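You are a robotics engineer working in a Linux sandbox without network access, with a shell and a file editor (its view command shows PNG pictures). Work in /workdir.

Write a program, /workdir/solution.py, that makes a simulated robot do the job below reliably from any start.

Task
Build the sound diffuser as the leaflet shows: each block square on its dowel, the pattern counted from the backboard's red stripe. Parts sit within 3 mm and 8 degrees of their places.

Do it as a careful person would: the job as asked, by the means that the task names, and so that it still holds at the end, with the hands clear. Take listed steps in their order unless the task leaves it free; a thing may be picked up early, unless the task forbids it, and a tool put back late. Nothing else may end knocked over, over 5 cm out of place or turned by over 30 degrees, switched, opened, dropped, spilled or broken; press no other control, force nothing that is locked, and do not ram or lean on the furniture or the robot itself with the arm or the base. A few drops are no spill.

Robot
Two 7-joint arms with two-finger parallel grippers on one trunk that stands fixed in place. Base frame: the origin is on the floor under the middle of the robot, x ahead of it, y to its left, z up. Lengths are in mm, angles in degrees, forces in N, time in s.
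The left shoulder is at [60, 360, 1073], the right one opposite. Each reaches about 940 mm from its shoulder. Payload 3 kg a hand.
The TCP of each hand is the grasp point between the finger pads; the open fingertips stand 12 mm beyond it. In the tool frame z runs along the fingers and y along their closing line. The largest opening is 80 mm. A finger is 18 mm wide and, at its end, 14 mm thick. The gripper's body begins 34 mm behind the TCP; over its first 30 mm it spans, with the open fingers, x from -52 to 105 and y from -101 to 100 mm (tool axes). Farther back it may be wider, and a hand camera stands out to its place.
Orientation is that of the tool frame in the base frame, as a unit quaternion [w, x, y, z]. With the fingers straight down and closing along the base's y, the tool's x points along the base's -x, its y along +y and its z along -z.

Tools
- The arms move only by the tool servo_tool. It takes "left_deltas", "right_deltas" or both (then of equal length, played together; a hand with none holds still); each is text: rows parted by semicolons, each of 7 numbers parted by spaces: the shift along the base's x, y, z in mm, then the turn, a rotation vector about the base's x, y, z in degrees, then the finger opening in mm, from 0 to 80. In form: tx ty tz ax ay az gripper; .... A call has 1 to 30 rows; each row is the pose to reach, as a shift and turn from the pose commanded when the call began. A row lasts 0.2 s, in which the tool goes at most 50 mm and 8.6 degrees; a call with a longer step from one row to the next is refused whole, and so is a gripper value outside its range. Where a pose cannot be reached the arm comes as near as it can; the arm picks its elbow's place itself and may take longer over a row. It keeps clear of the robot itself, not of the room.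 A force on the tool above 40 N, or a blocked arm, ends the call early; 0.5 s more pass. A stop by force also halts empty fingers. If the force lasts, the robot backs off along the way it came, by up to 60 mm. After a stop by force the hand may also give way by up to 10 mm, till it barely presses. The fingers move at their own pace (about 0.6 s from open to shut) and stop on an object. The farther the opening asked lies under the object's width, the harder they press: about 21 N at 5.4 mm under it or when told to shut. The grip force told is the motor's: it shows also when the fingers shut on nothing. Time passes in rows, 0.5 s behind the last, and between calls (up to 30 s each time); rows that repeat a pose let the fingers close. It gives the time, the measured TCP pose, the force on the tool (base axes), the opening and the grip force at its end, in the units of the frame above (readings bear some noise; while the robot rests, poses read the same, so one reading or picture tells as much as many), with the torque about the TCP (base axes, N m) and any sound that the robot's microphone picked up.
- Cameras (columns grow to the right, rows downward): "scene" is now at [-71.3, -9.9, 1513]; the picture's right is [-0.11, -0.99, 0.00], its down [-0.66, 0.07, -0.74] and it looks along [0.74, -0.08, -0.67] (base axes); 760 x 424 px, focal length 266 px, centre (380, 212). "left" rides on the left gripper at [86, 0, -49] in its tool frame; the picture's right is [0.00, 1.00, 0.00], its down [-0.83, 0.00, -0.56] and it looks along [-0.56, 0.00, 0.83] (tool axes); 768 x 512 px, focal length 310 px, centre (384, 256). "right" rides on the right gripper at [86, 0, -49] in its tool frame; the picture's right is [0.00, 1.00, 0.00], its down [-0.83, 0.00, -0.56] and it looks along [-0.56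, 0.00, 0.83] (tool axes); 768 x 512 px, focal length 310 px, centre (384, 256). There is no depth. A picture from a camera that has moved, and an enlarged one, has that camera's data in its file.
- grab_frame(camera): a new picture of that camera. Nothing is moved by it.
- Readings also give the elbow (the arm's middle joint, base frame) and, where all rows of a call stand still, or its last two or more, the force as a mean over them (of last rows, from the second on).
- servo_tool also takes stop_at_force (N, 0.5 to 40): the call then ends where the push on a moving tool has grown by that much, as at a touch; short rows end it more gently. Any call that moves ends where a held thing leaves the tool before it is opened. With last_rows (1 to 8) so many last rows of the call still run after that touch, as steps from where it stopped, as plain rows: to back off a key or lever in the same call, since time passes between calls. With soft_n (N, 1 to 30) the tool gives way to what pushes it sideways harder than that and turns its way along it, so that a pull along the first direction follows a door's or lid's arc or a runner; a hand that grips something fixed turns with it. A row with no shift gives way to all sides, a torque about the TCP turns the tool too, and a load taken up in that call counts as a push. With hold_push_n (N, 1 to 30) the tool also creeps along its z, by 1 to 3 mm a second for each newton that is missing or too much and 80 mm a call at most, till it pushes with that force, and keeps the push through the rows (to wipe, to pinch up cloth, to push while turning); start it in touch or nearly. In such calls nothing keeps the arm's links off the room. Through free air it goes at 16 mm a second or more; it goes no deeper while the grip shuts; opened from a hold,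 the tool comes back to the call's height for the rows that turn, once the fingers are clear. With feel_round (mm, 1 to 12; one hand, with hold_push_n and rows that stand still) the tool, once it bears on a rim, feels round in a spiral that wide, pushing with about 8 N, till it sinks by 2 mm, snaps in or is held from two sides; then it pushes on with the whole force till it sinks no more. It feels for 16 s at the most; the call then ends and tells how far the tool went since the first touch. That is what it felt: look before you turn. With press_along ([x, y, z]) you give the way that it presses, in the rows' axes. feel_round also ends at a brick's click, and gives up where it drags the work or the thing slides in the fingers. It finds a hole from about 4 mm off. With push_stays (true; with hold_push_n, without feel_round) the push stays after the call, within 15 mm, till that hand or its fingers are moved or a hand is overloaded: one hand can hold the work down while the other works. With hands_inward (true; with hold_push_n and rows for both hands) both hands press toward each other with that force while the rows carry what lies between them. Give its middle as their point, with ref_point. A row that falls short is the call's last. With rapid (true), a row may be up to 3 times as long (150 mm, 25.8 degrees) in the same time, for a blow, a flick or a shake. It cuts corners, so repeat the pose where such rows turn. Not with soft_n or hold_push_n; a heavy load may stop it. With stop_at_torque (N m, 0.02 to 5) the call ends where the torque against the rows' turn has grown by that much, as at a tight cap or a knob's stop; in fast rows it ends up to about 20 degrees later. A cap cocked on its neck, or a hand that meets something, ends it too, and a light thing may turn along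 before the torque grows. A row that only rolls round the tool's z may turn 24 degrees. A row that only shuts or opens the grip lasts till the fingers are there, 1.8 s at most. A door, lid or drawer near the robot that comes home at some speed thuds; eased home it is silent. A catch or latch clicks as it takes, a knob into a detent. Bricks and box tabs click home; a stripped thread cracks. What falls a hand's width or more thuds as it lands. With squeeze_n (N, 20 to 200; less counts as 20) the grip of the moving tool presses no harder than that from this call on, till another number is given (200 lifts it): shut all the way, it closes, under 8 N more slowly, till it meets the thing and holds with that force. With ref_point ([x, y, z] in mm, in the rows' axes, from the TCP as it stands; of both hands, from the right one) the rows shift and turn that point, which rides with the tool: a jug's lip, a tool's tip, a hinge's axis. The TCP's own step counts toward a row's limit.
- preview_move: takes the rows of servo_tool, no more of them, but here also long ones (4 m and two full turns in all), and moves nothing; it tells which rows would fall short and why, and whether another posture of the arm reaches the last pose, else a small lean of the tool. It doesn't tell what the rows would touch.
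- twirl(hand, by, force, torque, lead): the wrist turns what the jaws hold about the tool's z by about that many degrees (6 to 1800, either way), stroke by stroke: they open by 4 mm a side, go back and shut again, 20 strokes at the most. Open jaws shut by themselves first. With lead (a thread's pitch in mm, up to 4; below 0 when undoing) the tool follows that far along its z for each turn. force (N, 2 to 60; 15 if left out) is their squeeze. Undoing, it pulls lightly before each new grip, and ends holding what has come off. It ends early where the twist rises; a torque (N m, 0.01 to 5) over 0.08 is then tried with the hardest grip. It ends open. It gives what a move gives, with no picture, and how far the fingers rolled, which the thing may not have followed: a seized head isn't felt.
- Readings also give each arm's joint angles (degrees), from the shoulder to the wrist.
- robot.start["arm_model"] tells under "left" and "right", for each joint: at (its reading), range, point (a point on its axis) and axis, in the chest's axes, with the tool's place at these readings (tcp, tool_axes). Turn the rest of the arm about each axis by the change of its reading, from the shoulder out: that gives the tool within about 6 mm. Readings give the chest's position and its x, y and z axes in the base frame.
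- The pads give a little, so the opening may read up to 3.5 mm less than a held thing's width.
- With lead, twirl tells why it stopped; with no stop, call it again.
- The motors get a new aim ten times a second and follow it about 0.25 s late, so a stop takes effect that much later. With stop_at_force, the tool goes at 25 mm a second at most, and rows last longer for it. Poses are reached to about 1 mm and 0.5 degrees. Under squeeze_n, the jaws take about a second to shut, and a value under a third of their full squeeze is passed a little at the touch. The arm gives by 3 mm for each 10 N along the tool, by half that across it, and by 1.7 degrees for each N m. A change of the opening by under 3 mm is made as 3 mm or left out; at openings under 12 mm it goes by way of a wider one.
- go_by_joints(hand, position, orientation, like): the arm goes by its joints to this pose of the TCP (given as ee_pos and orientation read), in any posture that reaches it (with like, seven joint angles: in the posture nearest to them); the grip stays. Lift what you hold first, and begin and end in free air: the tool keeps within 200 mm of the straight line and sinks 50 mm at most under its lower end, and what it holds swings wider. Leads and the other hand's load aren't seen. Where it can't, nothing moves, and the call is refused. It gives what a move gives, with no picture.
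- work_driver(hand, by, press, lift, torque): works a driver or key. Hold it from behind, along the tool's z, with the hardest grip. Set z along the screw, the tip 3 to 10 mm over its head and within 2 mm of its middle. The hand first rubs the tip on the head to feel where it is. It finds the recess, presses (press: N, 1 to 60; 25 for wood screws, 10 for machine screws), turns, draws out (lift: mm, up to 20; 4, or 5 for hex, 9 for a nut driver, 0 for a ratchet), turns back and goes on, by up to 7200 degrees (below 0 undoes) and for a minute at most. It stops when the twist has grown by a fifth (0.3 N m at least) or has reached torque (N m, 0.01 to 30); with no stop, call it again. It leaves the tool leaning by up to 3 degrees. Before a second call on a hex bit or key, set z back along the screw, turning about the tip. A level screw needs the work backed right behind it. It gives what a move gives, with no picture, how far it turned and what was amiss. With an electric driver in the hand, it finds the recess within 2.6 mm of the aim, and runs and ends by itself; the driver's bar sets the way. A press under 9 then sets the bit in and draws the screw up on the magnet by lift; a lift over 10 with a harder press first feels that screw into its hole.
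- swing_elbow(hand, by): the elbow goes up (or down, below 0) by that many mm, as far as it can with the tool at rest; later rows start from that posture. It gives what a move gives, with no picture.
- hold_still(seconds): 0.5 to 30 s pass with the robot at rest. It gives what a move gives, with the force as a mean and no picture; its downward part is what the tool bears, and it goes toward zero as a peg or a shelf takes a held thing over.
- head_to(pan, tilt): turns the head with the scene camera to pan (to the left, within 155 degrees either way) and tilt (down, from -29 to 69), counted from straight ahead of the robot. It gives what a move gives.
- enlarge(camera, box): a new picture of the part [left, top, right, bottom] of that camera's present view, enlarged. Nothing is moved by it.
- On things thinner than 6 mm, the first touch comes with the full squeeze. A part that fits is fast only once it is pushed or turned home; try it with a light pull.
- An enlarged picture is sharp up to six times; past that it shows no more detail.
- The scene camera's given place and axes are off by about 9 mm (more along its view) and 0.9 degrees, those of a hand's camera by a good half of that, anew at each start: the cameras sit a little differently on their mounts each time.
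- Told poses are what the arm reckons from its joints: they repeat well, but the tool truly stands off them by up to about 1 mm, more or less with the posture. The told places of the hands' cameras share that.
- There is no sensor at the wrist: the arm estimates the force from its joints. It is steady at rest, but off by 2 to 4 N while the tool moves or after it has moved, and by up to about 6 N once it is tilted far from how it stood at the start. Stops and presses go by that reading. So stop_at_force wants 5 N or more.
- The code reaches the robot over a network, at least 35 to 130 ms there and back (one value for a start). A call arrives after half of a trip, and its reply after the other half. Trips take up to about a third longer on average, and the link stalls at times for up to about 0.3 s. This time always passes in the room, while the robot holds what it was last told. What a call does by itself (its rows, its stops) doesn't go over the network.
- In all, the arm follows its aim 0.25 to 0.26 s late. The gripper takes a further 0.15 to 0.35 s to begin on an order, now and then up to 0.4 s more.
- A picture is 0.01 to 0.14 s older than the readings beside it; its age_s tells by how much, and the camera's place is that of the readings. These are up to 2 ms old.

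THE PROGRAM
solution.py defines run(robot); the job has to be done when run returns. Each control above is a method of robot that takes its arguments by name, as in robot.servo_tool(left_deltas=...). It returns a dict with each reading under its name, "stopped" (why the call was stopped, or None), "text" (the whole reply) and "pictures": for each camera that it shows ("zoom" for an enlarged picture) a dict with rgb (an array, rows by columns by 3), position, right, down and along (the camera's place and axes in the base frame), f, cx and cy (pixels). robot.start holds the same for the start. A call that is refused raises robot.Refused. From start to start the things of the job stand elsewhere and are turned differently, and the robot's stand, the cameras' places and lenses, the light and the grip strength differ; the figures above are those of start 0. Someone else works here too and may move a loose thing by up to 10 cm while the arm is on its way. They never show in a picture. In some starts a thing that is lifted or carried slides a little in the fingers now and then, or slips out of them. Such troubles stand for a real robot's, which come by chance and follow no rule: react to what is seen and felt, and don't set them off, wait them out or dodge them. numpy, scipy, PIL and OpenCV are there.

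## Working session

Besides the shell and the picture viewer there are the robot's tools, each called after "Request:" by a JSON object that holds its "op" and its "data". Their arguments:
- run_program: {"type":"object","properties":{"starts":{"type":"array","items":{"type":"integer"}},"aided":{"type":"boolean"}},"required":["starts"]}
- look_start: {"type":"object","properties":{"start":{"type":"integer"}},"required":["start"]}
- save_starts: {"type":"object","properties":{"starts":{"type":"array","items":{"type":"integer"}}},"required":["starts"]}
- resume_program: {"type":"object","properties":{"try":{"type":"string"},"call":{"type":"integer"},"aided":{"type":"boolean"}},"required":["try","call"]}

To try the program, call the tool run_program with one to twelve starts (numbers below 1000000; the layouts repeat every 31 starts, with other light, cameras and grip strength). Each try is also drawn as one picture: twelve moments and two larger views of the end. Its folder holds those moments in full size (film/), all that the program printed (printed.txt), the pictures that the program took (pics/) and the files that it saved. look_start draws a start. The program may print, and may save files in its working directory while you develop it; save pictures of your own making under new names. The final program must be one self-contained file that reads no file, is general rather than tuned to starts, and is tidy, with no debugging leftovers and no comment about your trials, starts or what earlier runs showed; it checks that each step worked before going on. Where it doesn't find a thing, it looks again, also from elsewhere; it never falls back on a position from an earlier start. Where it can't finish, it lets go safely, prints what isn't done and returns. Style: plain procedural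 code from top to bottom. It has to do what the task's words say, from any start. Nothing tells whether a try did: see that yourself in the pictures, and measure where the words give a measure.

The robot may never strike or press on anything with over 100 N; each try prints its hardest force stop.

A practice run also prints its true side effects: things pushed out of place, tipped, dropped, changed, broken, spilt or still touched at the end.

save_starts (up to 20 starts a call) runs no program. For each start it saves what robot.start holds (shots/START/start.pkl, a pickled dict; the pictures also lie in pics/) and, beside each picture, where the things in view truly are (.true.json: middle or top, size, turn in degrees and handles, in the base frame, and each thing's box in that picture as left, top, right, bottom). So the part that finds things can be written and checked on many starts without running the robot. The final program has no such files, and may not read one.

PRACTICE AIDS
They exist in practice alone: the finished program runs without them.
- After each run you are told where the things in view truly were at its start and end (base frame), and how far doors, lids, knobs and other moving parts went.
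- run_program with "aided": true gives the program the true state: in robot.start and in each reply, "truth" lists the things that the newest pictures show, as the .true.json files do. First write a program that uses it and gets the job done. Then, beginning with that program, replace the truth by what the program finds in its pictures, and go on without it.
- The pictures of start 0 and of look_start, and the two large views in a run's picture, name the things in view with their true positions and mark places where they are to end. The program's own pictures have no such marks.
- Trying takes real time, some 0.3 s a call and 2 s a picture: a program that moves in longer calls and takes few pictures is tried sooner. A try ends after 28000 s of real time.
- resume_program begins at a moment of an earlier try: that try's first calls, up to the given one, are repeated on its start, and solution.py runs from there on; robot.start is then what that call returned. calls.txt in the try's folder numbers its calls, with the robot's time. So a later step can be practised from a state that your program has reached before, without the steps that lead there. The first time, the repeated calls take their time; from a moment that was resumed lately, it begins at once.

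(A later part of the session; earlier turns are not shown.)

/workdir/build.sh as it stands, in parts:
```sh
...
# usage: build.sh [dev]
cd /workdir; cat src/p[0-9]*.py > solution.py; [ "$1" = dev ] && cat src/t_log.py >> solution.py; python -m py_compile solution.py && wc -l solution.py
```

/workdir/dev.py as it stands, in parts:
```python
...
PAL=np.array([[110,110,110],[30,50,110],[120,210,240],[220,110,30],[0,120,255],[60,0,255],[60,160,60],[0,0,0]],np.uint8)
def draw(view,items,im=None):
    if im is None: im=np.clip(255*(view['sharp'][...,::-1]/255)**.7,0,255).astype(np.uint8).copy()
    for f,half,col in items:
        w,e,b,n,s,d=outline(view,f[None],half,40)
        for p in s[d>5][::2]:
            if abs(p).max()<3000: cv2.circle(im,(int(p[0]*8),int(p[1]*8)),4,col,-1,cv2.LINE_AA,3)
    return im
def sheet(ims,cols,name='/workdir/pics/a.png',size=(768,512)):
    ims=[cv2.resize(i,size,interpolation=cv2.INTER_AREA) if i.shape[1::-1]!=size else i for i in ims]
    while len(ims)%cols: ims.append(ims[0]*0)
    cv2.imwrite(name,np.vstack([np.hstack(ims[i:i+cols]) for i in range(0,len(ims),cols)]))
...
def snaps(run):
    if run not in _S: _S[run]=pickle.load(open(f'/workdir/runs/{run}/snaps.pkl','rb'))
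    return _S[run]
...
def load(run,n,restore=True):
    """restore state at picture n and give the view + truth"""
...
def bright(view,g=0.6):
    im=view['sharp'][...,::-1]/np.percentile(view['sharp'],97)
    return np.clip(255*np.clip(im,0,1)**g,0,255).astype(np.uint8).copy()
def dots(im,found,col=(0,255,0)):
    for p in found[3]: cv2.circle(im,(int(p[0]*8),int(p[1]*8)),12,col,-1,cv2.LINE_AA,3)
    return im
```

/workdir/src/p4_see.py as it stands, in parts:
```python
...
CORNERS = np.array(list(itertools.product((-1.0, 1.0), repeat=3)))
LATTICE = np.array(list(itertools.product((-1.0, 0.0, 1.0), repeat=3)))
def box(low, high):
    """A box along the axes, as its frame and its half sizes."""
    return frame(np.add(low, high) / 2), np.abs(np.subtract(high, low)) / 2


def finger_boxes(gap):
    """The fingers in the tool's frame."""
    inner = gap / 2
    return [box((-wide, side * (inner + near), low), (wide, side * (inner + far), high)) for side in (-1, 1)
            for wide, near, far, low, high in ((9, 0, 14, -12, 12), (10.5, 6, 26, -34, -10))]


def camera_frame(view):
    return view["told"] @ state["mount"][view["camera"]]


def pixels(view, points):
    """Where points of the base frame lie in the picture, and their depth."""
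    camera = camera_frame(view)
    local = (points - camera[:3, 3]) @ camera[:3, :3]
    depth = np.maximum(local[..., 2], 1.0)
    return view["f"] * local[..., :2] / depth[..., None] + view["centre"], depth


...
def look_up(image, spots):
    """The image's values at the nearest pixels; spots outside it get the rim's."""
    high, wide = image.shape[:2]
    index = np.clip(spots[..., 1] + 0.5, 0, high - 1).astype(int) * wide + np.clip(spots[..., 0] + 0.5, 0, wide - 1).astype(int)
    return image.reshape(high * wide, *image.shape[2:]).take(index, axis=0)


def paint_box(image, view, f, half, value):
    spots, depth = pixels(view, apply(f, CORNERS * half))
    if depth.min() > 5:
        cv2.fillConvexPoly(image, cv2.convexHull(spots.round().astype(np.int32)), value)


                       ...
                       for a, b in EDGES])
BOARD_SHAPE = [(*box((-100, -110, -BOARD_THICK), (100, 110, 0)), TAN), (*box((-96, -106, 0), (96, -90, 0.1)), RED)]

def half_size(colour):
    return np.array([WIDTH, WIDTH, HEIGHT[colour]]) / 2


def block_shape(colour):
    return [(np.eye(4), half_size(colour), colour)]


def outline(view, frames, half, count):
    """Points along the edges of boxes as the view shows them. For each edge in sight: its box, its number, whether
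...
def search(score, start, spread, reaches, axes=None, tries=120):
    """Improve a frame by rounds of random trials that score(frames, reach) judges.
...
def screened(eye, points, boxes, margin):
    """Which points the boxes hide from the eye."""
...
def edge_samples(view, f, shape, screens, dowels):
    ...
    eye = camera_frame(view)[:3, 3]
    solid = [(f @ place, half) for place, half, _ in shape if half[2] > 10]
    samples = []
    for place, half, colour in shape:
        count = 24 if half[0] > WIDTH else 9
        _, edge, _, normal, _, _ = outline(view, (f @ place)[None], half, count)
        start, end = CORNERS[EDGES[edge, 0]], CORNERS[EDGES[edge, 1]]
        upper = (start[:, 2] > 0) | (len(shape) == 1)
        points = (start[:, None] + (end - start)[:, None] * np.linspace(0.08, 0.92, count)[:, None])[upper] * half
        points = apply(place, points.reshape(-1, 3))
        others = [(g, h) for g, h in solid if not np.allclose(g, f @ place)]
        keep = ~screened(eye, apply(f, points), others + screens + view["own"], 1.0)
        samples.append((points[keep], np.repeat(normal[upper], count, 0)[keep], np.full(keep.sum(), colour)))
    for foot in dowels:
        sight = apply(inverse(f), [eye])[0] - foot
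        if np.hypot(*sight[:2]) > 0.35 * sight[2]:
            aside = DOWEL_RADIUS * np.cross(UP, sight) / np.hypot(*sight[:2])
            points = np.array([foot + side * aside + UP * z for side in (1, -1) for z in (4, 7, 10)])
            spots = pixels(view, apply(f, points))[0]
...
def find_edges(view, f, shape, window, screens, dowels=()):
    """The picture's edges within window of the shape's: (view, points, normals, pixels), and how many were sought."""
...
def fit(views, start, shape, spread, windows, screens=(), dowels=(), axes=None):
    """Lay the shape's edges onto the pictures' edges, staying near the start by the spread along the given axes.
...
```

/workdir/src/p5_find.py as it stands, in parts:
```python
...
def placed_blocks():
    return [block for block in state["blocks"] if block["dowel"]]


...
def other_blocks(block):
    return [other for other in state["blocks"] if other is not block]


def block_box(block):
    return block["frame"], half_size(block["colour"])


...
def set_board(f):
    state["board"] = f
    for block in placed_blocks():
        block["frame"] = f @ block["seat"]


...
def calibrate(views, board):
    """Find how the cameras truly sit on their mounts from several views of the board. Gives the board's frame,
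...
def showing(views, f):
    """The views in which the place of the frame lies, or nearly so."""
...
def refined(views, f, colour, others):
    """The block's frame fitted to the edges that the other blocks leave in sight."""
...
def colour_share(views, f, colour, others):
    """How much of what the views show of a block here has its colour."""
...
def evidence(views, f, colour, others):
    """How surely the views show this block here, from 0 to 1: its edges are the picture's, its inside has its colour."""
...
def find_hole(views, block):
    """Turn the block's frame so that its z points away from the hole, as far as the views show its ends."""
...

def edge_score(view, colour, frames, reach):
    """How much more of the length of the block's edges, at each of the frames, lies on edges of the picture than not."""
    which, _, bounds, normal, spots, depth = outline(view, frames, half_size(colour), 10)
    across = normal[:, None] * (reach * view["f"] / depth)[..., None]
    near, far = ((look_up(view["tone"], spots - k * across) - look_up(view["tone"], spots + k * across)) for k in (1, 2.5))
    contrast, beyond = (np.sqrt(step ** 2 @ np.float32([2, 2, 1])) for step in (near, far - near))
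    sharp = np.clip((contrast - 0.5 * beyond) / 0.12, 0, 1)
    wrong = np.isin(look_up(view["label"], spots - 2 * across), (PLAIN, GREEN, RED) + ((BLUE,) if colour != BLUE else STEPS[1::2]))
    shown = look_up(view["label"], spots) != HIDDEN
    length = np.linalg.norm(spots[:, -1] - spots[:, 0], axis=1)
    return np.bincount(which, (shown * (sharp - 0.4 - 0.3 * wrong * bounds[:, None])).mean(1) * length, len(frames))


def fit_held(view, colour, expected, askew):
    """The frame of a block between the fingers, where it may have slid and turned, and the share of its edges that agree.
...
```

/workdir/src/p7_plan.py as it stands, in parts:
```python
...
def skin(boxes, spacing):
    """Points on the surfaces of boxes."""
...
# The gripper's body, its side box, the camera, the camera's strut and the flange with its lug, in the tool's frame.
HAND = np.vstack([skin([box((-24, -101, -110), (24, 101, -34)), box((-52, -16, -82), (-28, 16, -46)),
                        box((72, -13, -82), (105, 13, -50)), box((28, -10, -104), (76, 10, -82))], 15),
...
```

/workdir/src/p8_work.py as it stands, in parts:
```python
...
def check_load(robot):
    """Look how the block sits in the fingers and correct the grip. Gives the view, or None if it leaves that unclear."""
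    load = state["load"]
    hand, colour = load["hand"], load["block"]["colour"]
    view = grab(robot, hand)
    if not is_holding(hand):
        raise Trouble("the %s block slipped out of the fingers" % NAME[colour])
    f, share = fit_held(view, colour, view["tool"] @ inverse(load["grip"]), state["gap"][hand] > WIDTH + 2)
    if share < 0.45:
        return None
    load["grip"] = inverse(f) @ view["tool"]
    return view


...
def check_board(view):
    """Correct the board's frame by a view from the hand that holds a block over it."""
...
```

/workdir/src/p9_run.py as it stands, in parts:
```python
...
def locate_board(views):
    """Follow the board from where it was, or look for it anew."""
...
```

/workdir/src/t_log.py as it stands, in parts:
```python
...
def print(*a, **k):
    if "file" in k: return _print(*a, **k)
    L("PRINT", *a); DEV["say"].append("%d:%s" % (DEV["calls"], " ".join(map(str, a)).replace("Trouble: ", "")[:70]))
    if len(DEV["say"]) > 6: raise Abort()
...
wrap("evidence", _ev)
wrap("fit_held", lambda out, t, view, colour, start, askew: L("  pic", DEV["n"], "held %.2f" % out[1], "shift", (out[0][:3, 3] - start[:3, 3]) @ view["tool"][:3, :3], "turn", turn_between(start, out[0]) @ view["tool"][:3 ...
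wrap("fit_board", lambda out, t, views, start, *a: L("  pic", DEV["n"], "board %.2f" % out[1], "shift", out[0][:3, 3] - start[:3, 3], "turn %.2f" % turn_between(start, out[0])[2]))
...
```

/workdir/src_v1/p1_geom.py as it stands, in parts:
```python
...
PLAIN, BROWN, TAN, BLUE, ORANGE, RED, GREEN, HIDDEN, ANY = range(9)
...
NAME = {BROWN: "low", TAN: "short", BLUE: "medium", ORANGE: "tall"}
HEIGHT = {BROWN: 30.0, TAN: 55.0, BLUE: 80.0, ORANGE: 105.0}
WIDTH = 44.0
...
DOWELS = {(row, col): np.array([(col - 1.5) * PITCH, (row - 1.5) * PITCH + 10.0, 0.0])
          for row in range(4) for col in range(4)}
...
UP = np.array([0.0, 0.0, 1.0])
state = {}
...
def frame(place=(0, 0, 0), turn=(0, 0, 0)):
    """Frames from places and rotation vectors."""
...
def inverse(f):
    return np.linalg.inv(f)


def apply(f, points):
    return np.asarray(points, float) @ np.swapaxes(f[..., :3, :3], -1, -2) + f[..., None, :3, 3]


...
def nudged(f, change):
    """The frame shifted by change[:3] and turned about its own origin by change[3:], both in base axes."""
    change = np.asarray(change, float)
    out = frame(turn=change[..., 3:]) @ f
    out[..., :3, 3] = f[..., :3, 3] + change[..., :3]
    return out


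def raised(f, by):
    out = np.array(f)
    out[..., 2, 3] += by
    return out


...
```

View /workdir/pics/a.png

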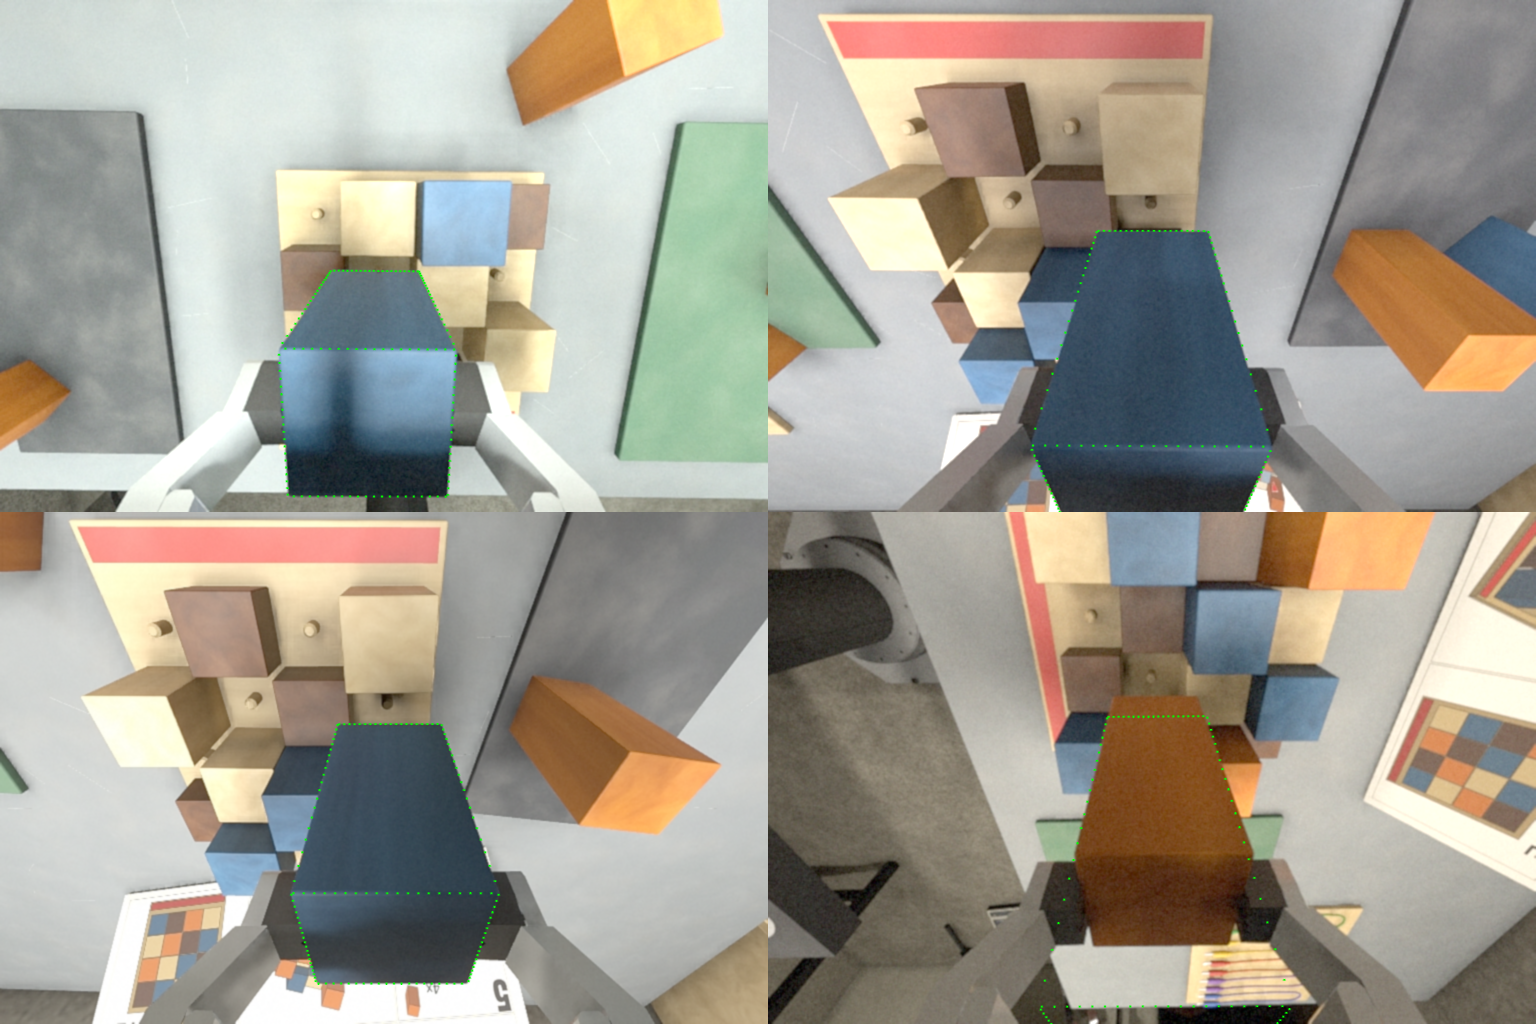

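```bash
cd /workdir; export OMP_NUM_THREADS=1 OPENBLAS_NUM_THREADS=1; python - <<'E'
def sub(path, old, new, count=1):
    s=open(path).read(); assert old in s, (path, old); open(path,'w').write(s.replace(old,new,count))
sub('src/p4_see.py','''np.linspace(0.08, 0.92, count)[:, None])[upper] * half
''','''np.linspace(0.08, 0.92, count)[:, None])[upper]
        points *= half - BEVEL * (half[2] > 1)
''')
sub('src/p4_see.py','''BOARD_SHAPE = [''','''BEVEL = 0.3  # wooden edges show this much inside the sharp box
BOARD_SHAPE = [''')
E
cat > t_acc.py <<'E'
import dev
from dev import *
import re
from multiprocessing import Pool
def true_board(T,placed):
    b=[t for t in T if 'board' in t['name']][0]; f=frame([*b['centre'][:2],758],UP*b['yaw'])
    P=[np.zeros(3)]; Q=[np.array([*b['centre'][:2],758.])]
    for d in placed:
        p=apply(f,[DOWELS[d]])[0]; t=min(T[1:],key=lambda t:np.linalg.norm(p[:2]-t['centre'][:2])+abs(t['foot_top_z'][0]-758))
        if np.linalg.norm(p[:2]-t['centre'][:2])<3: P.append(DOWELS[d]); Q.append([*t['centre'][:2],758.])
    r=least_squares(lambda x:np.append((apply(nudged(f,(x[0],x[1],0,0,0,x[2])),P)-Q)[:,:2].ravel(),x[2]),np.zeros(3)).x
    return nudged(f,(r[0],r[1],0,0,0,r[2]))
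def go(arg):
    run,bev=arg; dev.BEVEL=bev; S=snaps(run); L=open(f'runs/{run}/log.txt').readlines(); out=[]
    load(run,15); views=[load(run,k,False)[0] for k in range(2,16)]
    board=calibrate([views[1]]+views[4:],state['board']); mount=dict(state['mount']); T=S[15]['truth']
    mv=None
    for i,l in enumerate(L):
        if ' MOVE ' in l:
            m=re.search(r'-> \((\d), (\d)\)',l); mv=(int(m[1]),int(m[2])) if m else None; k=0
        m=re.search(r'pic (\d+) held',l)
        if m and mv:
            k+=1
            if k!=2: continue
            n=int(m[1]); v,T=load(run,n); state['mount']=mount; ld=state['load']; c=ld['block']['colour']
            if not any('board' in t['name'] for t in T): continue
            f,sh=fit_held(v,c,v['tool']@inverse(ld['grip']),False); ld['grip']=inverse(f)@v['tool']
            tb=true_board(T,[b['dowel'] for b in placed_blocks()])
            set_board(raised(state['board'],board[2,3]-state['board'][2,3])); check_board(v); check_board(v)
            t=min([t for t in T if t['name'].startswith(NAME[c])],key=lambda t:np.linalg.norm(f[:3,3]-t['centre'])); d=f[:3,3]-t['centre']
            if np.abs(d).max()>8 or t['tilt']>1: continue
            d=d-(f[:3,2]-UP)*HEIGHT[c]/2
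            db=apply(state['board'],[DOWELS[mv]])[0]-apply(tb,[DOWELS[mv]])[0]; tool=v['tool']
            X=np.cross(tool[:3,1],-UP); X*=np.sign(X@tool[:3,0]); Y=tool[:3,1]
            out.append((c,np.degrees(np.arccos(min(1,-tool[2,2]))),d@X,d[2],db@X,db[2],(d-db)@X,(d-db)@Y,(d-db)[2],board[2,3]-758))
    return out
if __name__=='__main__':
    runs=[os.path.basename(r) for r in sorted(glob.glob('runs/015*'))]
    for bev in map(float,sys.argv[1:]):
        with Pool(2) as p: R=p.map(go,[(r,bev) for r in runs])
        e=np.array(sum(R,[])); print('bevel',bev,'cal z',np.array([r[0][-1] for r in R]).round(1))
        for lo,hi in ((0,10),(10,25),(25,60),(0,60)):
            k=(e[:,1]>=lo)&(e[:,1]<hi); print(' lean',lo,hi,k.sum(),'blockXZ boardXZ relXYZ',e[k,2:9].mean(0),e[k,2:9].std(0))
E
time python t_acc.py 0 0.3
```

```text
bevel 0.0 cal z [-0.6  1.  -1.1  0.7 -0.5 -0.1  1.1 -0.8 -0.   0.  -2.2 -2.1]
 lean 0 10 80 blockXZ boardXZ relXYZ [-1.4  -0.76 -0.41 -0.83 -0.99  0.06  0.07] [0.69 0.99 0.84 1.1  0.57 0.65 0.75]
 lean 10 25 61 blockXZ boardXZ relXYZ [-1.07 -0.65 -0.48 -1.22 -0.6  -0.    0.57] [0.95 0.99 0.92 1.15 0.56 0.59 0.85]
 lean 25 60 33 blockXZ boardXZ relXYZ [-0.66 -0.67 -0.66 -1.18  0.01  0.09  0.51] [1.01 1.09 0.9  1.01 0.67 0.76 0.74]
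 lean 0 60 174 blockXZ boardXZ relXYZ [-1.14 -0.71 -0.48 -1.03 -0.66  0.04  0.33] [0.9  1.01 0.88 1.12 0.69 0.65 0.82]
bevel 0.3 cal z [-0.2  1.6 -0.6  1.1 -0.1  0.4  1.2 -0.4  0.3  0.3 -1.9 -1.8]
 lean 0 10 80 blockXZ boardXZ relXYZ [-0.48 -0.02 -0.46 -0.37 -0.03  0.04  0.35] [0.64 1.02 0.85 1.11 0.59 0.61 0.63]
 lean 10 25 61 blockXZ boardXZ relXYZ [-0.26  0.04 -0.5  -0.58  0.25  0.    0.62] [0.84 0.91 0.92 1.07 0.58 0.6  0.67]
 lean 25 60 33 blockXZ boardXZ relXYZ [-0.03  0.14 -0.6  -0.53  0.57  0.09  0.66] [0.87 0.96 0.89 0.98 0.8  0.73 0.73]
 lean 0 60 174 blockXZ boardXZ relXYZ [-0.32  0.03 -0.5  -0.47  0.18  0.03  0.5 ] [0.78 0.97 0.88 1.08 0.67 0.63 0.68]
real	1m34.609s
user	2m53.441s
sys	0m6.615s
```

```bash
cd /workdir; export OMP_NUM_THREADS=1 OPENBLAS_NUM_THREADS=1; sed -i 's/^BEVEL = 0.3 /BEVEL = 0.25 /' src/p4_see.py; cat > t_held.py <<'E'
import dev
from dev import *
import re
from multiprocessing import Pool
def go(run):
    L=open(f'runs/{run}/log.txt').readlines(); out=[]; rnd=np.random.default_rng(1); k=0
    for l in L:
        if ' MOVE ' in l: k=0
        m=re.search(r'pic (\d+) held',l)
        if not m: continue
        k+=1; n=int(m[1]); e=[float(x) for x in re.findall(r'-?\d+\.\d*',l.split('shift')[1])]
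        if k==2 and max(map(abs,e[:9]))<3: continue
        v,T=load(run,n); ld=state['load']; c=ld['block']['colour']; tool=v['tool']; ex=tool@inverse(ld['grip'])
        t=min([t for t in T if t['name'].startswith(NAME[c])],key=lambda t:np.linalg.norm(ex[:3,3]-t['centre']))
        if np.linalg.norm(ex[:3,3]-t['centre'])>50: continue
        res=[]
        for p in range(2):
            ch=np.zeros(6) if p==0 else np.array([rnd.uniform(-8,8),0,rnd.uniform(-14,14),0,rnd.uniform(-15,15),0])
            f,sh=fit_held(v,c,tool@frame(ch[:3],ch[3:])@inverse(tool)@ex,state['gap'][ld['hand']]>46)
            tilt=np.degrees(np.arccos(min(1,abs(f[2,2])))); res+=[np.abs(f[:3,3]-t['centre']).max(),abs(tilt-min(t['tilt'],180-t['tilt'])),sh]
        out.append((run,n,c,*res))
    return out
if __name__=='__main__':
    runs=[os.path.basename(r) for a in sys.argv[1:] for r in sorted(glob.glob('runs/%s*'%a))]
    t=time.time()
    with Pool(2) as p: R=sum(p.map(go,runs,1),[])
    a=np.array([r[3:] for r in R]); bad0=(a[:,0]>4.5)|(a[:,1]>3); bad1=(a[:,3]>4.5)|(a[:,4]>3)
    print(len(R),'bad',bad0.sum(),'perturbed bad',bad1.sum(),'share of good: min',np.sort(a[~bad0,2])[:6],'%.0fs'%(time.time()-t))
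    for r,b0,b1 in zip(R,bad0,bad1):
        if b0 or b1: print('%s %d c%d | e%.0f t%.0f s%.2f | e%.0f t%.0f s%.2f'%(r[0][4:],*r[1:]))
E
python t_held.py 015
```

```text
264 bad 10 perturbed bad 8 share of good: min [0.72 0.75 0.76 0.79 0.8  0.8 ] 42s
start107 120 c4 | e14 t5 s0.63 | e1 t0 s0.88
start107 121 c4 | e27 t0 s0.78 | e47 t3 s0.63
start107 122 c4 | e28 t0 s0.73 | e1 t0 s0.91
start107 123 c4 | e28 t1 s0.75 | e4 t2 s0.69
start107 124 c4 | e38 t0 s0.72 | e47 t0 s0.73
start107 125 c4 | e35 t0 s0.62 | e24 t1 s0.57
start107 126 c4 | e42 t3 s0.70 | e50 t3 s0.68
start109 57 c1 | e2 t4 s0.76 | e2 t5 s0.76
start119 76 c2 | e4 t14 s0.44 | e33 t32 s0.41
start120 26 c1 | e1 t1 s0.90 | e1 t10 s0.51
start120 81 c2 | e2 t4 s0.83 | e1 t1 s0.85
start93 69 c2 | e0 t0 s0.87 | e13 t1 s0.51
```

```bash
cd /workdir; export OMP_NUM_THREADS=1 OPENBLAS_NUM_THREADS=1; python - <<'E'
s=open('src/p5_find.py').read()
a=s.index('def edge_score(')
s=s[:a]+'''def held_score(view, colour, frames, reach):
    """For a block close to the camera at each of the frames: how much more of the length of its edges lies on the
    picture's edges than not, less a penalty for foreign colours inside it."""
    which, _, _, normal, spots, depth = outline(view, frames, half_size(colour), 10)
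    across = normal[:, None] * (reach * view["f"] / depth)[..., None]
    near, far = ((look_up(view["tone"], spots - k * across) - look_up(view["tone"], spots + k * across)) for k in (1, 2.5))
    contrast, beyond = (np.sqrt(step ** 2 @ np.float32([2, 2, 1])) for step in (near, far - near))
    sharp = np.clip((contrast - 0.5 * beyond) / 0.12, 0, 1)
    shown = look_up(view["label"], spots) != HIDDEN
    length = np.linalg.norm(spots[:, -1] - spots[:, 0], axis=1)
    foreign = np.isin(view["label"], (PLAIN, GREEN, RED) + ((BLUE,) if colour != BLUE else (TAN, ORANGE))) & (view["tone"][..., 2] > 3.3)
    inside = pixels(view, apply(frames, LATTICE * (half_size(colour) - 2)))[0]
    return np.bincount(which, (shown * (sharp - 0.4)).mean(1) * length, len(frames)) - 25 * look_up(foreign, inside).sum(1)


def fit_held(view, colour, expected, askew):
    """The frame of a block between the fingers, where it may have slid and turned, and the share of its edges that agree.
    The camera looks between the fingers, so they hide nothing of it."""
    view = dict(view, own=[], label=view["plain_label"])
    tool, shape, random = view["tool"], [(np.eye(4), half_size(colour), ANY)], np.random.default_rng(0)
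    paint_box(view["label"], view, tool @ PALM[0], PALM[1] + 2, HIDDEN)
    spread = np.array((4, 1, 4, 6, 6, 6) if askew else (4, 1, 4, 0.7, 4, 0.7))
    changes = random.normal(size=(9000, 6)) * spread * (1, 0.3, 1.3, 1, 2, 1) * random.choice((0.5, 1, 2), (9000, 1))
    changes[:, 3::2] *= askew
    trials = tool @ frame(changes[:, :3], changes[:, 3:]) @ inverse(tool) @ expected
    starts = [expected, *trials[np.argsort(-held_score(view, colour, trials, 1.5))[:10]]]
    fits = [fit([view], start, shape, spread, (2.5, 1.5, 1), axes=tool) for start in starts]
    scores = held_score(view, colour, np.array([f for f, _ in fits]), 0.8)
    scores[0] += 25
    return fits[scores.argmax()]
'''
open('src/p5_find.py','w').write(s)
def sub(path, old, new, count=1):
    s=open(path).read(); assert old in s, (path, old); open(path,'w').write(s.replace(old,new,count))
sub('src/p4_see.py','''def finger_boxes(gap):''','''PALM = box((-24, -101, -110), (24, 101, -34))


def finger_boxes(gap):''')
sub('src/p7_plan.py','''skin([box((-24, -101, -110), (24, 101, -34)), box((-52''','''skin([PALM, box((-52''')
E
cat > t_tmp.py <<'E'
from dev import *
v,T=load('015_start107',120)
print(pixels(v,apply(v['tool']@PALM[0],CORNERS*PALM[1])))
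E
python t_tmp.py; python t_held.py 015
```

```text
(array([[ -3829.54,   5483.85],
       [   -48.83,    603.44],
       [  4374.4 ,   4841.58],
       [   834.19,    593.14],
       [-29931.69,  25443.17],
       [  -312.63,    532.33],
       [ 32666.09,  25026.74],
       [  1101.52,    517.35]]), array([ 7.18, 70.42,  8.1 , 71.34,  1.  , 43.8 ,  1.  , 44.72]))
264 bad 9 perturbed bad 10 share of good: min [0.49 0.68 0.68 0.75 0.75 0.78] 61s
start105 31 c1 | e2 t1 s0.88 | e2 t3 s0.88
start107 115 c4 | e1 t1 s0.75 | e37 t1 s0.81
start107 121 c4 | e27 t0 s0.78 | e43 t2 s0.77
start107 122 c4 | e29 t2 s0.71 | e1 t0 s0.90
start107 124 c4 | e46 t0 s0.71 | e49 t1 s0.68
start107 125 c4 | e50 t2 s0.68 | e53 t3 s0.61
start107 126 c4 | e45 t1 s0.63 | e45 t1 s0.70
start109 57 c1 | e2 t4 s0.76 | e1 t3 s0.85
start111 156 c4 | e1 t0 s0.84 | e39 t70 s0.00
start119 28 c1 | e3 t6 s0.81 | e2 t1 s0.80
start119 76 c2 | e4 t16 s0.46 | e4 t8 s0.39
start120 26 c1 | e1 t1 s0.49 | e2 t15 s0.56
start120 81 c2 | e1 t4 s0.80 | e1 t1 s0.85
start93 69 c2 | e0 t0 s0.87 | e13 t1 s0.60
```

```bash
cd /workdir; export OMP_NUM_THREADS=1 OPENBLAS_NUM_THREADS=1; python - <<'E'
def sub(path, old, new, count=1):
    s=open(path).read(); assert old in s, (path, old); open(path,'w').write(s.replace(old,new,count))
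sub('src/p4_see.py','''PALM = box((-24, -101, -110), (24, 101, -34))


def finger_boxes(gap):''','''def finger_boxes(gap):''')
sub('src/p7_plan.py','''skin([PALM, box((-52''','''skin([box((-24, -101, -110), (24, 101, -34)), box((-52''')
sub('src/p5_find.py','''    paint_box(view["label"], view, tool @ PALM[0], PALM[1] + 2, HIDDEN)
''','')
E
cat > t_tmp.py <<'E'
from dev import *
ims=[]
for run,n,ch in (('015_start107',115,(0,0,-14,0,0,0)),('015_start111',156,(0,0,0,0,0,0)),('015_start120',26,(0,)*6),('015_start119',76,(0,)*6)):
    v,T=load(run,n); ld=state['load']; c=ld['block']['colour']; ex=v['tool']@frame(ch[:3],ch[3:])@inverse(ld['grip']); f,sh=fit_held(v,c,ex,state['gap'][ld['hand']]>46); print(sh,state['gap'],f[:3,3]-ex[:3,3])
    im=bright(v); draw(v,[(f,half_size(c),(0,255,0))],im); lab=PAL[np.minimum(v['plain_label'],7)]; lab[v['tone'][...,2]<3.3]//=3; ims+= [im,lab]
sheet(ims,4,size=(480,320))
E
python t_tmp.py
```

```text
0.6538461538461539 {'left': 49.9, 'right': 43.9} [ 0.76 -0.89 31.75]
0.84375 {'left': 50.0, 'right': 43.9} [-1.25  0.33 -0.53]
0.4852941176470588 {'left': 44.5, 'right': 49.9} [  0.87 -10.54   2.54]
0.4634146341463415 {'left': 44.6, 'right': 49.9} [ -0.8    4.07 -12.48]
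```

View /workdir/pics/a.png

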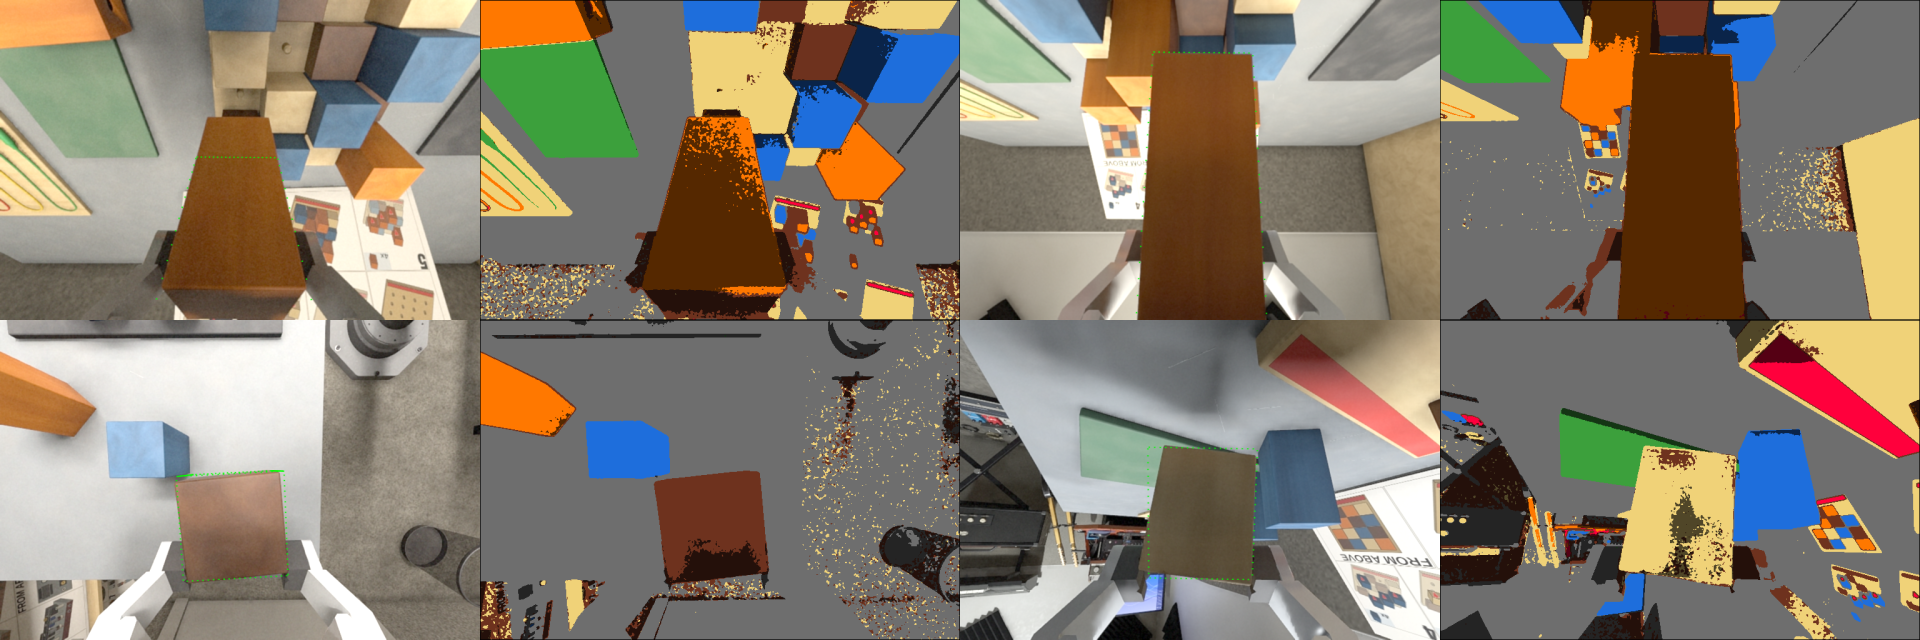

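```bash
cd /workdir; export OMP_NUM_THREADS=1 OPENBLAS_NUM_THREADS=1; python - <<'E'
s=open('src/p5_find.py').read()
a=s.index('def held_score(')
s=s[:a]+'''def held_score(view, colour, frames, reach):
    """For a block close to the camera at each of the frames: how many more of its edges lie on the picture's edges
    than not, less a penalty for foreign colours inside it."""
    which, _, _, normal, spots, depth = outline(view, frames, half_size(colour), 10)
    across = normal[:, None] * (reach * view["f"] / depth)[..., None]
    near, far = ((look_up(view["tone"], spots - k * across) - look_up(view["tone"], spots + k * across)) for k in (1, 2.5))
    contrast, beyond = (np.sqrt(step ** 2 @ np.float32([2, 2, 1])) for step in (near, far - near))
    sharp = np.clip((contrast - 0.5 * beyond) / 0.12, 0, 1)
    shown = look_up(view["label"], spots) != HIDDEN
    worth = np.minimum(np.linalg.norm(spots[:, -1] - spots[:, 0], axis=1) / 120, 1)
    foreign = np.isin(view["label"], (PLAIN, GREEN, RED) + ((BLUE,) if colour != BLUE else (TAN, ORANGE)))
    inside = pixels(view, apply(frames, LATTICE * (half_size(colour) - 2)))[0]
    penalty = 0.15 * look_up(foreign & (view["tone"][..., 2] > 3.3), inside).sum(1)
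    return np.bincount(which, (shown * (sharp - 0.4)).mean(1) * worth, len(frames)) - penalty


def fit_held(view, colour, expected):
    """The frame of a block between the fingers, where it may have slid or sit askew, and the share of its edges that agree.
    The camera looks between the fingers, so they hide nothing of it."""
    view = dict(view, own=[], label=view["plain_label"])
    tool, shape, random = view["tool"], [(np.eye(4), half_size(colour), ANY)], np.random.default_rng(0)
    fits, bonus = [], []
    for twist, doubt in ((0.7, 0.0), (7.0, 0.5)):
        spread = np.array((4, 1, 4, twist, 4, twist))
        changes = random.normal(size=(8000, 6)) * spread * (1, 0.3, 1.3, 0.6, 2, 0.6) * random.choice((0.5, 1, 2), (8000, 1))
        trials = tool @ frame(changes[:, :3], changes[:, 3:]) @ inverse(tool) @ expected
        starts = [expected, *trials[np.argsort(-held_score(view, colour, trials, 1.5))[:8]]]
        fits += [fit([view], start, shape, spread, (2.5, 1.5, 1), axes=tool) for start in starts]
        bonus += [0.2 - doubt] + 8 * [-doubt]
        best = fits[(held_score(view, colour, np.array([f for f, _ in fits]), 0.8) + bonus).argmax()]
        if best[1] > 0.8:
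            break
    return best
'''
open('src/p5_find.py','w').write(s)
def sub(path, old, new, count=1):
    s=open(path).read(); assert old in s, (path, old); open(path,'w').write(s.replace(old,new,count))
sub('src/p8_work.py',''', state["gap"][hand] > WIDTH + 2)
    if share''',''')
    if share''')
sub('t_held.py',",state['gap'][ld['hand']]>46)",")")
sub('t_acc.py',"['grip']),False)","['grip']))")
sub('src/t_log.py',"view, colour, start, askew:","view, colour, start:")
E
python t_held.py 015
```

```text
264 bad 5 perturbed bad 9 share of good: min [0.68 0.75 0.75 0.76 0.79 0.8 ] 53s
start105 31 c1 | e2 t1 s0.88 | e2 t3 s0.88
start107 121 c4 | e2 t1 s0.76 | e17 t3 s0.81
start107 124 c4 | e1 t0 s0.90 | e40 t0 s0.70
start107 125 c4 | e1 t0 s0.84 | e13 t0 s0.68
start107 126 c4 | e36 t0 s0.84 | e3 t2 s0.69
start109 57 c1 | e2 t4 s0.76 | e2 t5 s0.83
start111 18 c4 | e1 t1 s0.88 | e4 t6 s0.80
start119 28 c1 | e3 t6 s0.79 | e2 t1 s0.80
start120 81 c2 | e1 t4 s0.80 | e1 t4 s0.80
start93 69 c2 | e0 t0 s0.87 | e13 t1 s0.54
start99 39 c2 | e2 t2 s0.68 | e1 t6 s0.79
start99 164 c3 | e4 t3 s0.60 | e1 t0 s0.84
```

```bash
cd /workdir; export OMP_NUM_THREADS=1 OPENBLAS_NUM_THREADS=1; grep -A3 "^ 263" runs/015_start99/log.txt | cut -c1-160; grep -B3 "seated False" runs/015_start{95,120,107}/log.txt | cut -c1-190; cat > t_tmp.py <<'E'
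from dev import *
ims=[]
def near(p): return min(state['blocks'],key=lambda b:np.linalg.norm(b['frame'][:2,3]-p))
for run,n,p in (('015_start105',147,(730,507)),('015_start103',122,(660,508)),('015_start112',49,(661,-126)),('015_start99',73,(689,-531))):
    v,T=load(run,n); b=near(p); o=other_blocks(b); c=b['colour']; f=refined([v],b['frame'],c,o)
    found,cnt=find_edges(v,f,block_shape(c),6,[block_box(x) for x in o])
    print(run,n,'ev %.2f col %.2f'%(evidence([v],f,c,o),colour_share([v],f,c,o)),len(found[1]),cnt,b['sure'])
    im=bright(v); draw(v,[(f,half_size(c),(0,255,0))],im); dots(im,found,(0,0,255)); lab=PAL[np.minimum(v['label'],7)]; ims+= [im,lab]
sheet(ims,4,size=(480,320))
E
python t_tmp.py
```

```text
 263  478.0   seated True [822.6 -92.7 795.5] err [ 2.6 -1.7 -2.5] dyaw -0.1 tilt 0
 263  478.0 MOVE medium right [ 689. -531.  778.] -> (2, 1) lean 7 7 skew 0 cost 5  1s grip [-0.  0. 33.] z 1.0 1.0 sure 1.5
 264  483.4   travel right [-0.4 -0.   1.8] dq [-7  0  8  0 -6 -1  4]
 265  483.4   pic 70 evidence 0.86 err [ 1.7  0.3 -2.8] dyaw 0.0 tilt 0
 267  485.8   pic 71 evidence 0.86 err [ 1.7  0.5 -2.5] dyaw -0.0 tilt 0
runs/015_start95/log.txt- 322  632.5   lower [-0.2 -0.7 14.6] [ 0.   0.1 -0. ] step 3.0
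runs/015_start95/log.txt- 323  650.3   feel [-2.8  1.4 -1.6] none
runs/015_start95/log.txt- 323  650.3   home True [-2.8  1.4 -1.6]
runs/015_start95/log.txt: 328  655.4   seated False [700.3 146.  796.9] err [ 0.3 -0.  -1.1] dyaw -0.2 tilt 0
--
runs/015_start120/log.txt- 220  440.3   lower [0.6 0.3 8.7] [ 0.2 -0.   0. ] step 3.0
runs/015_start120/log.txt- 221  457.4   feel [1.4 1.2 2.2] none
runs/015_start120/log.txt- 221  457.4   home True [1.4 1.2 2.2]
runs/015_start120/log.txt: 226  463.0   seated False [726.1 171.6 784.3] err [ 1.1  0.6 -0.7] dyaw -0.1 tilt 0
--
runs/015_start107/log.txt- 554 1173.8   home True [0.4 0.5 1.3]
runs/015_start107/log.txt- 559 1178.9   seated True [694.2  47.3 808.7] err [-42.8  45.3  -1.3] dyaw 0.1 tilt 0
runs/015_start107/log.txt- 589 1237.7   pic 167 board 0.86 shift [-2.5  0.6  0.5] turn -0.35
runs/015_start107/log.txt: 589 1237.7   seated False [690.6 -42.6 797. ] err [ 0.6 -0.6 -1. ] dyaw 0.7 tilt 0
015_start105 147 ev 0.26 col 0.47 39 63 2.3840658276863045
015_start103 122 ev 0.23 col 0.50 33 63 5.961220339645282
015_start112 49 ev 0.34 col 0.50 48 63 7.768824438657527
015_start99 73 ev 0.87 col 0.97 81 81 1.5796591601318322
```

View /workdir/pics/a.png

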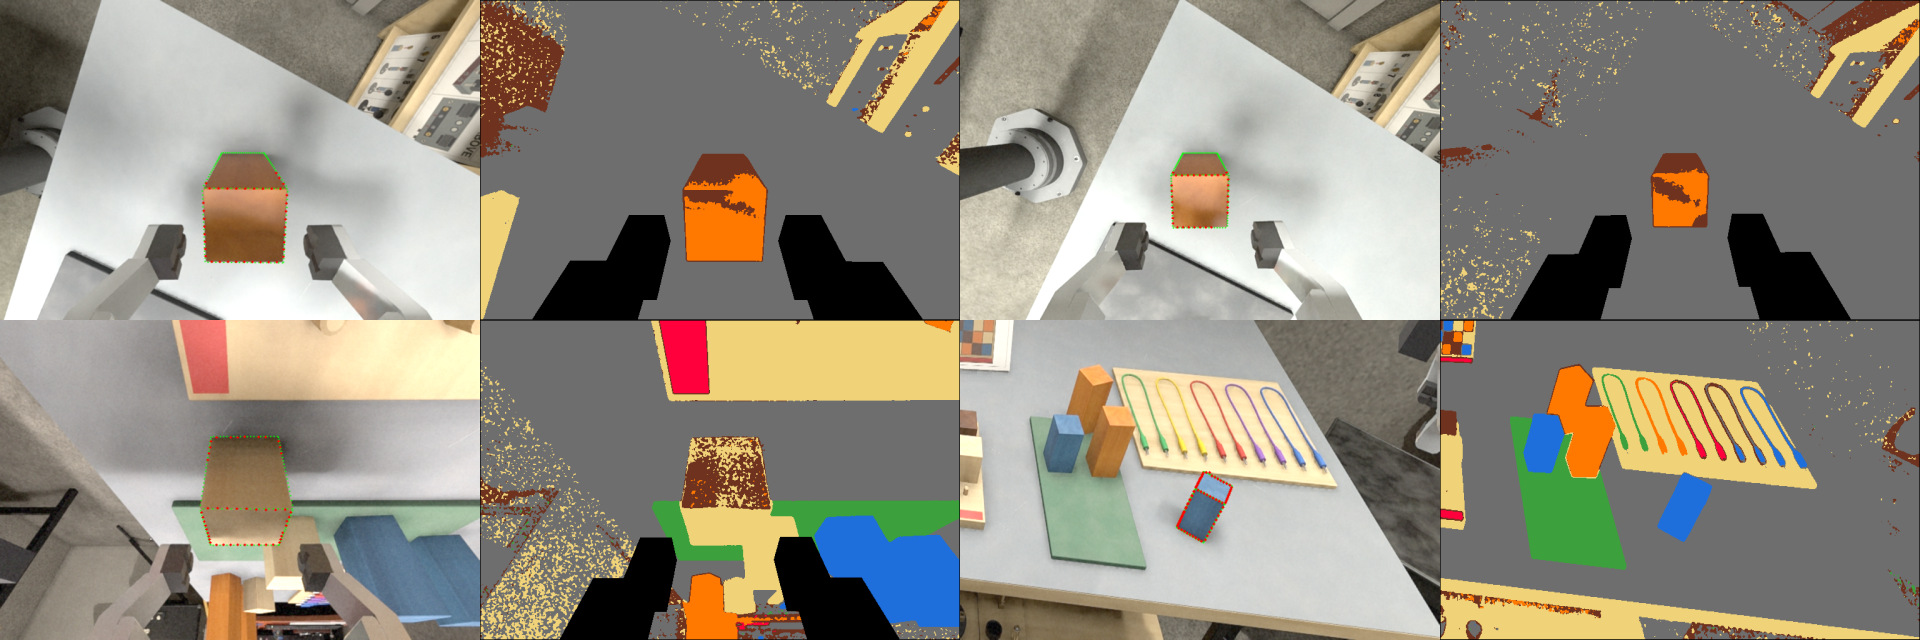

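```bash
cd /workdir; export OMP_NUM_THREADS=1 OPENBLAS_NUM_THREADS=1; grep -h "feel" runs/015*/log.txt | sed 's/.*\] //; s/stopped in row . (.* hand): //' | cut -c1-110 | sort | uniq -c; grep "seated False\|SURVEY" runs/015_start111/log.txt | cut -c1-110 | tail -6; cat > t_tmp.py <<'E'
from dev import *
ims=[]
def near(p): return min(state['blocks'],key=lambda b:np.linalg.norm(b['frame'][:2,3]-p))
for n in (70,71):
    v,T=load('015_start99',n); b=near((689,-531)); s0=b['sure']; find_hole([v],b); print(n,s0,b['sure'],b['frame'][2,2])
    ims.append(bright(v)[150:450,234:534])
n=sorted(-k for k in snaps('015_start111') if k<0)[4]; print(n)
load('015_start111',n); views=[load('015_start111',k,False)[0] for k in range(n-13,n+1)]; tv=views[:3]+views[4:]; locate_board(tv)
b=near((732,53)); o=other_blocks(b); print(b['dowel'],evidence(tv,b['frame'],1,o),colour_share(tv,b['frame'],1,o))
pts=apply(b['frame'],LATTICE*(half_size(1)-4))
for v in showing(tv,b['frame']):
    k=~screened(camera_frame(v)[:3,3],pts,[block_box(x) for x in o],1)
    if k.any():
        print(v['camera'],look_up(v['label'],pixels(v,pts)[0])[k],look_up(v['tone'],pixels(v,pts)[0])[k].mean(0))
        c=pixels(v,b['frame'][:3,3])[0].astype(int); im=cv2.copyMakeBorder(bright(v),100,100,100,100,0); ims.append(im[c[1]:c[1]+200,c[0]:c[0]+200])
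sheet(ims,6,size=(300,300))
E
python t_tmp.py
```

```text
     23 it sank and bears again, or is held from two sides; the commanded pose is now the measured one
     53 none
 502  992.1 SURVEY 65s pic 148 16 blocks, placed 14 board [743.9  29.9 757.8] -90.4 leaflet [1006.  -29.  746.
 574 1130.6   seated False [732.1  51.7 771.1] err [ 0.1 -1.3 -1.9] dyaw -0.1 tilt 0
 574 1130.6 SURVEY 58s pic 173 16 blocks, placed 15 board [744.5  30.5 757.5] -90.3 leaflet [1006.  -28.  746.
 603 1188.5 SURVEY 67s pic 188 15 blocks, placed 15 board [744.4  30.4 757.6] -90.3 leaflet [1006.  -28.  747.
 633 1252.8 SURVEY 80s pic 203 15 blocks, placed 15 board [744.7  30.6 757.6] -90.3 leaflet [1007.  -29.  747.
 663 1316.2 SURVEY 67s pic 218 15 blocks, placed 15 board [744.   30.4 758.2] -90.3 leaflet [1005.  -28.  747.
70 1.5442321934753456 1.139407012706379 0.9999999998879151
71 0.8445594945007362 1.8145250639862023 -0.9999999999077973
173
(1, 1) 0.6108989934050677 0.9302325581395349
left [1 1 1 1 1 1] [0.24 0.12 4.11]
left [1 1 1 1 1 1 1 1 1 1 1 1 1 1 1 1] [0.36 0.23 3.43]
right [1 1 1 1 1 1 1 1 1 0 0 1 1 1 1 1 1 1] [0.25 0.13 3.57]
```

View /workdir/pics/a.png

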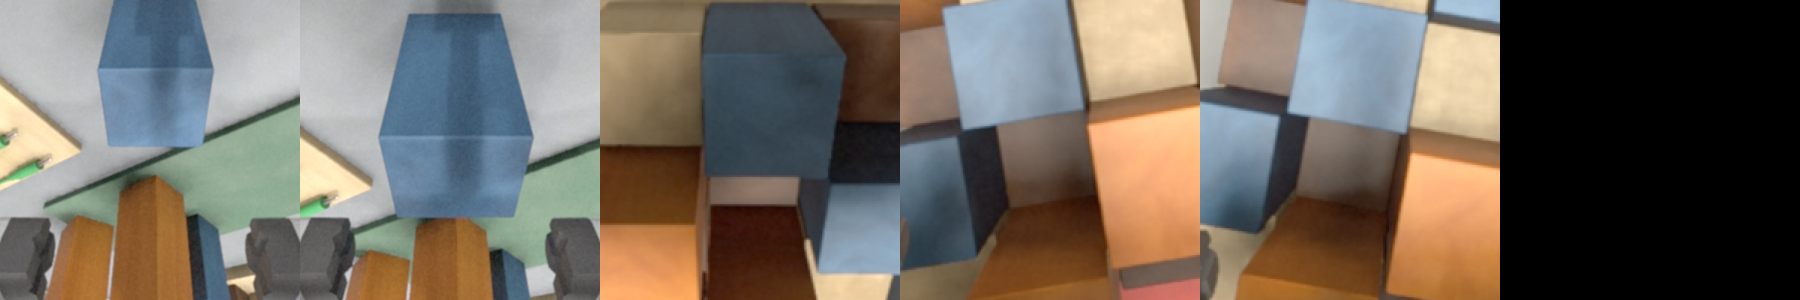

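```bash
cd /workdir; python - <<'E'
import glob,re
out=[]
for f in sorted(glob.glob('runs/015*/log.txt')):
    L=open(f).readlines()
    for i,l in enumerate(L):
        if ' feel ' in l:
            v=[float(x) for x in re.findall(r'-?\d+\.\d*',l.split('feel')[1].split(']')[0])]
            if v[2]<20:
                p=L[i-1]; h=float(re.findall(r'-?\d+\.\d*',p.split(']')[0])[-1])-4
                out.append('%s:%s %.0f>%.0f(%.1f,%.1f) %.0fs%s'%(f[14:-8],l.split()[0],h,v[2],v[0],v[1],float(l.split()[1])-float(p.split()[1]),'' if 'none' in l else '*'))
print(' | '.join(out))
E
```

```text
103:46 14>0(-3.1,1.5) 6s* | 103:201 12>0(-0.9,0.1) 3s* | 103:243 14>0(0.4,2.2) 7s* | 103:323 12>-1(-0.1,-0.5) 18s | 103:479 12>-1(0.3,0.6) 18s | 105:285 12>-1(1.1,-0.9) 3s* | 105:308 12>-1(1.5,0.1) 18s | 105:330 12>1(-0.9,-0.5) 3s* | 107:62 11>-1(-0.8,0.9) 3s* | 107:103 11>-2(1.9,0.5) 18s | 107:174 10>-2(-0.5,-0.9) 18s | 107:271 13>-1(1.4,3.0) 4s* | 107:291 13>1(-0.3,1.0) 3s* | 109:174 17>4(2.4,-0.0) 6s* | 109:175 0>-1(0.2,-1.7) 17s | 109:197 12>0(-0.5,0.3) 3s* | 109:240 12>0(-0.7,1.2) 3s* | 109:260 14>-0(-0.1,2.6) 5s* | 109:366 12>-1(-0.3,0.5) 18s | 109:445 12>0(0.1,2.4) 4s* | 109:467 12>-0(1.5,0.4) 3s* | 111:177 11>-0(-0.4,-0.7) 18s | 111:219 13>1(-0.4,-0.8) 3s* | 111:378 12>-3(0.2,-0.2) 18s | 112:81 13>-0(-1.7,0.3) 4s* | 112:103 11>-1(-0.6,-1.6) 4s* | 119:68 11>-1(-0.6,-0.1) 3s* | 119:148 11>-1(-0.7,1.1) 3s* | 119:403 11>-2(-1.9,6.2) 18s | 120:64 13>0(-2.0,-0.5) 6s* | 120:221 5>2(1.4,1.2) 17s | 120:290 8>4(-7.1,-0.2) 17s | 93:64 13>1(-0.2,0.0) 3s* | 95:155 4>2(-0.4,-0.3) 17s | 95:178 13>1(-0.2,-1.1) 18s | 95:323 11>-2(-2.8,1.4) 18s | 95:414 12>0(1.1,1.0) 18s | 97:104 4>-2(1.7,-0.1) 17s | 97:386 12>-2(2.9,0.8) 18s | 97:446 8>-1(0.4,0.9) 19s | 99:193 14>-1(0.8,3.1) 4s* | 99:453 12>-1(-0.0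,1.6) 18s | 99:547 12>1(0.1,2.2) 3s*
```

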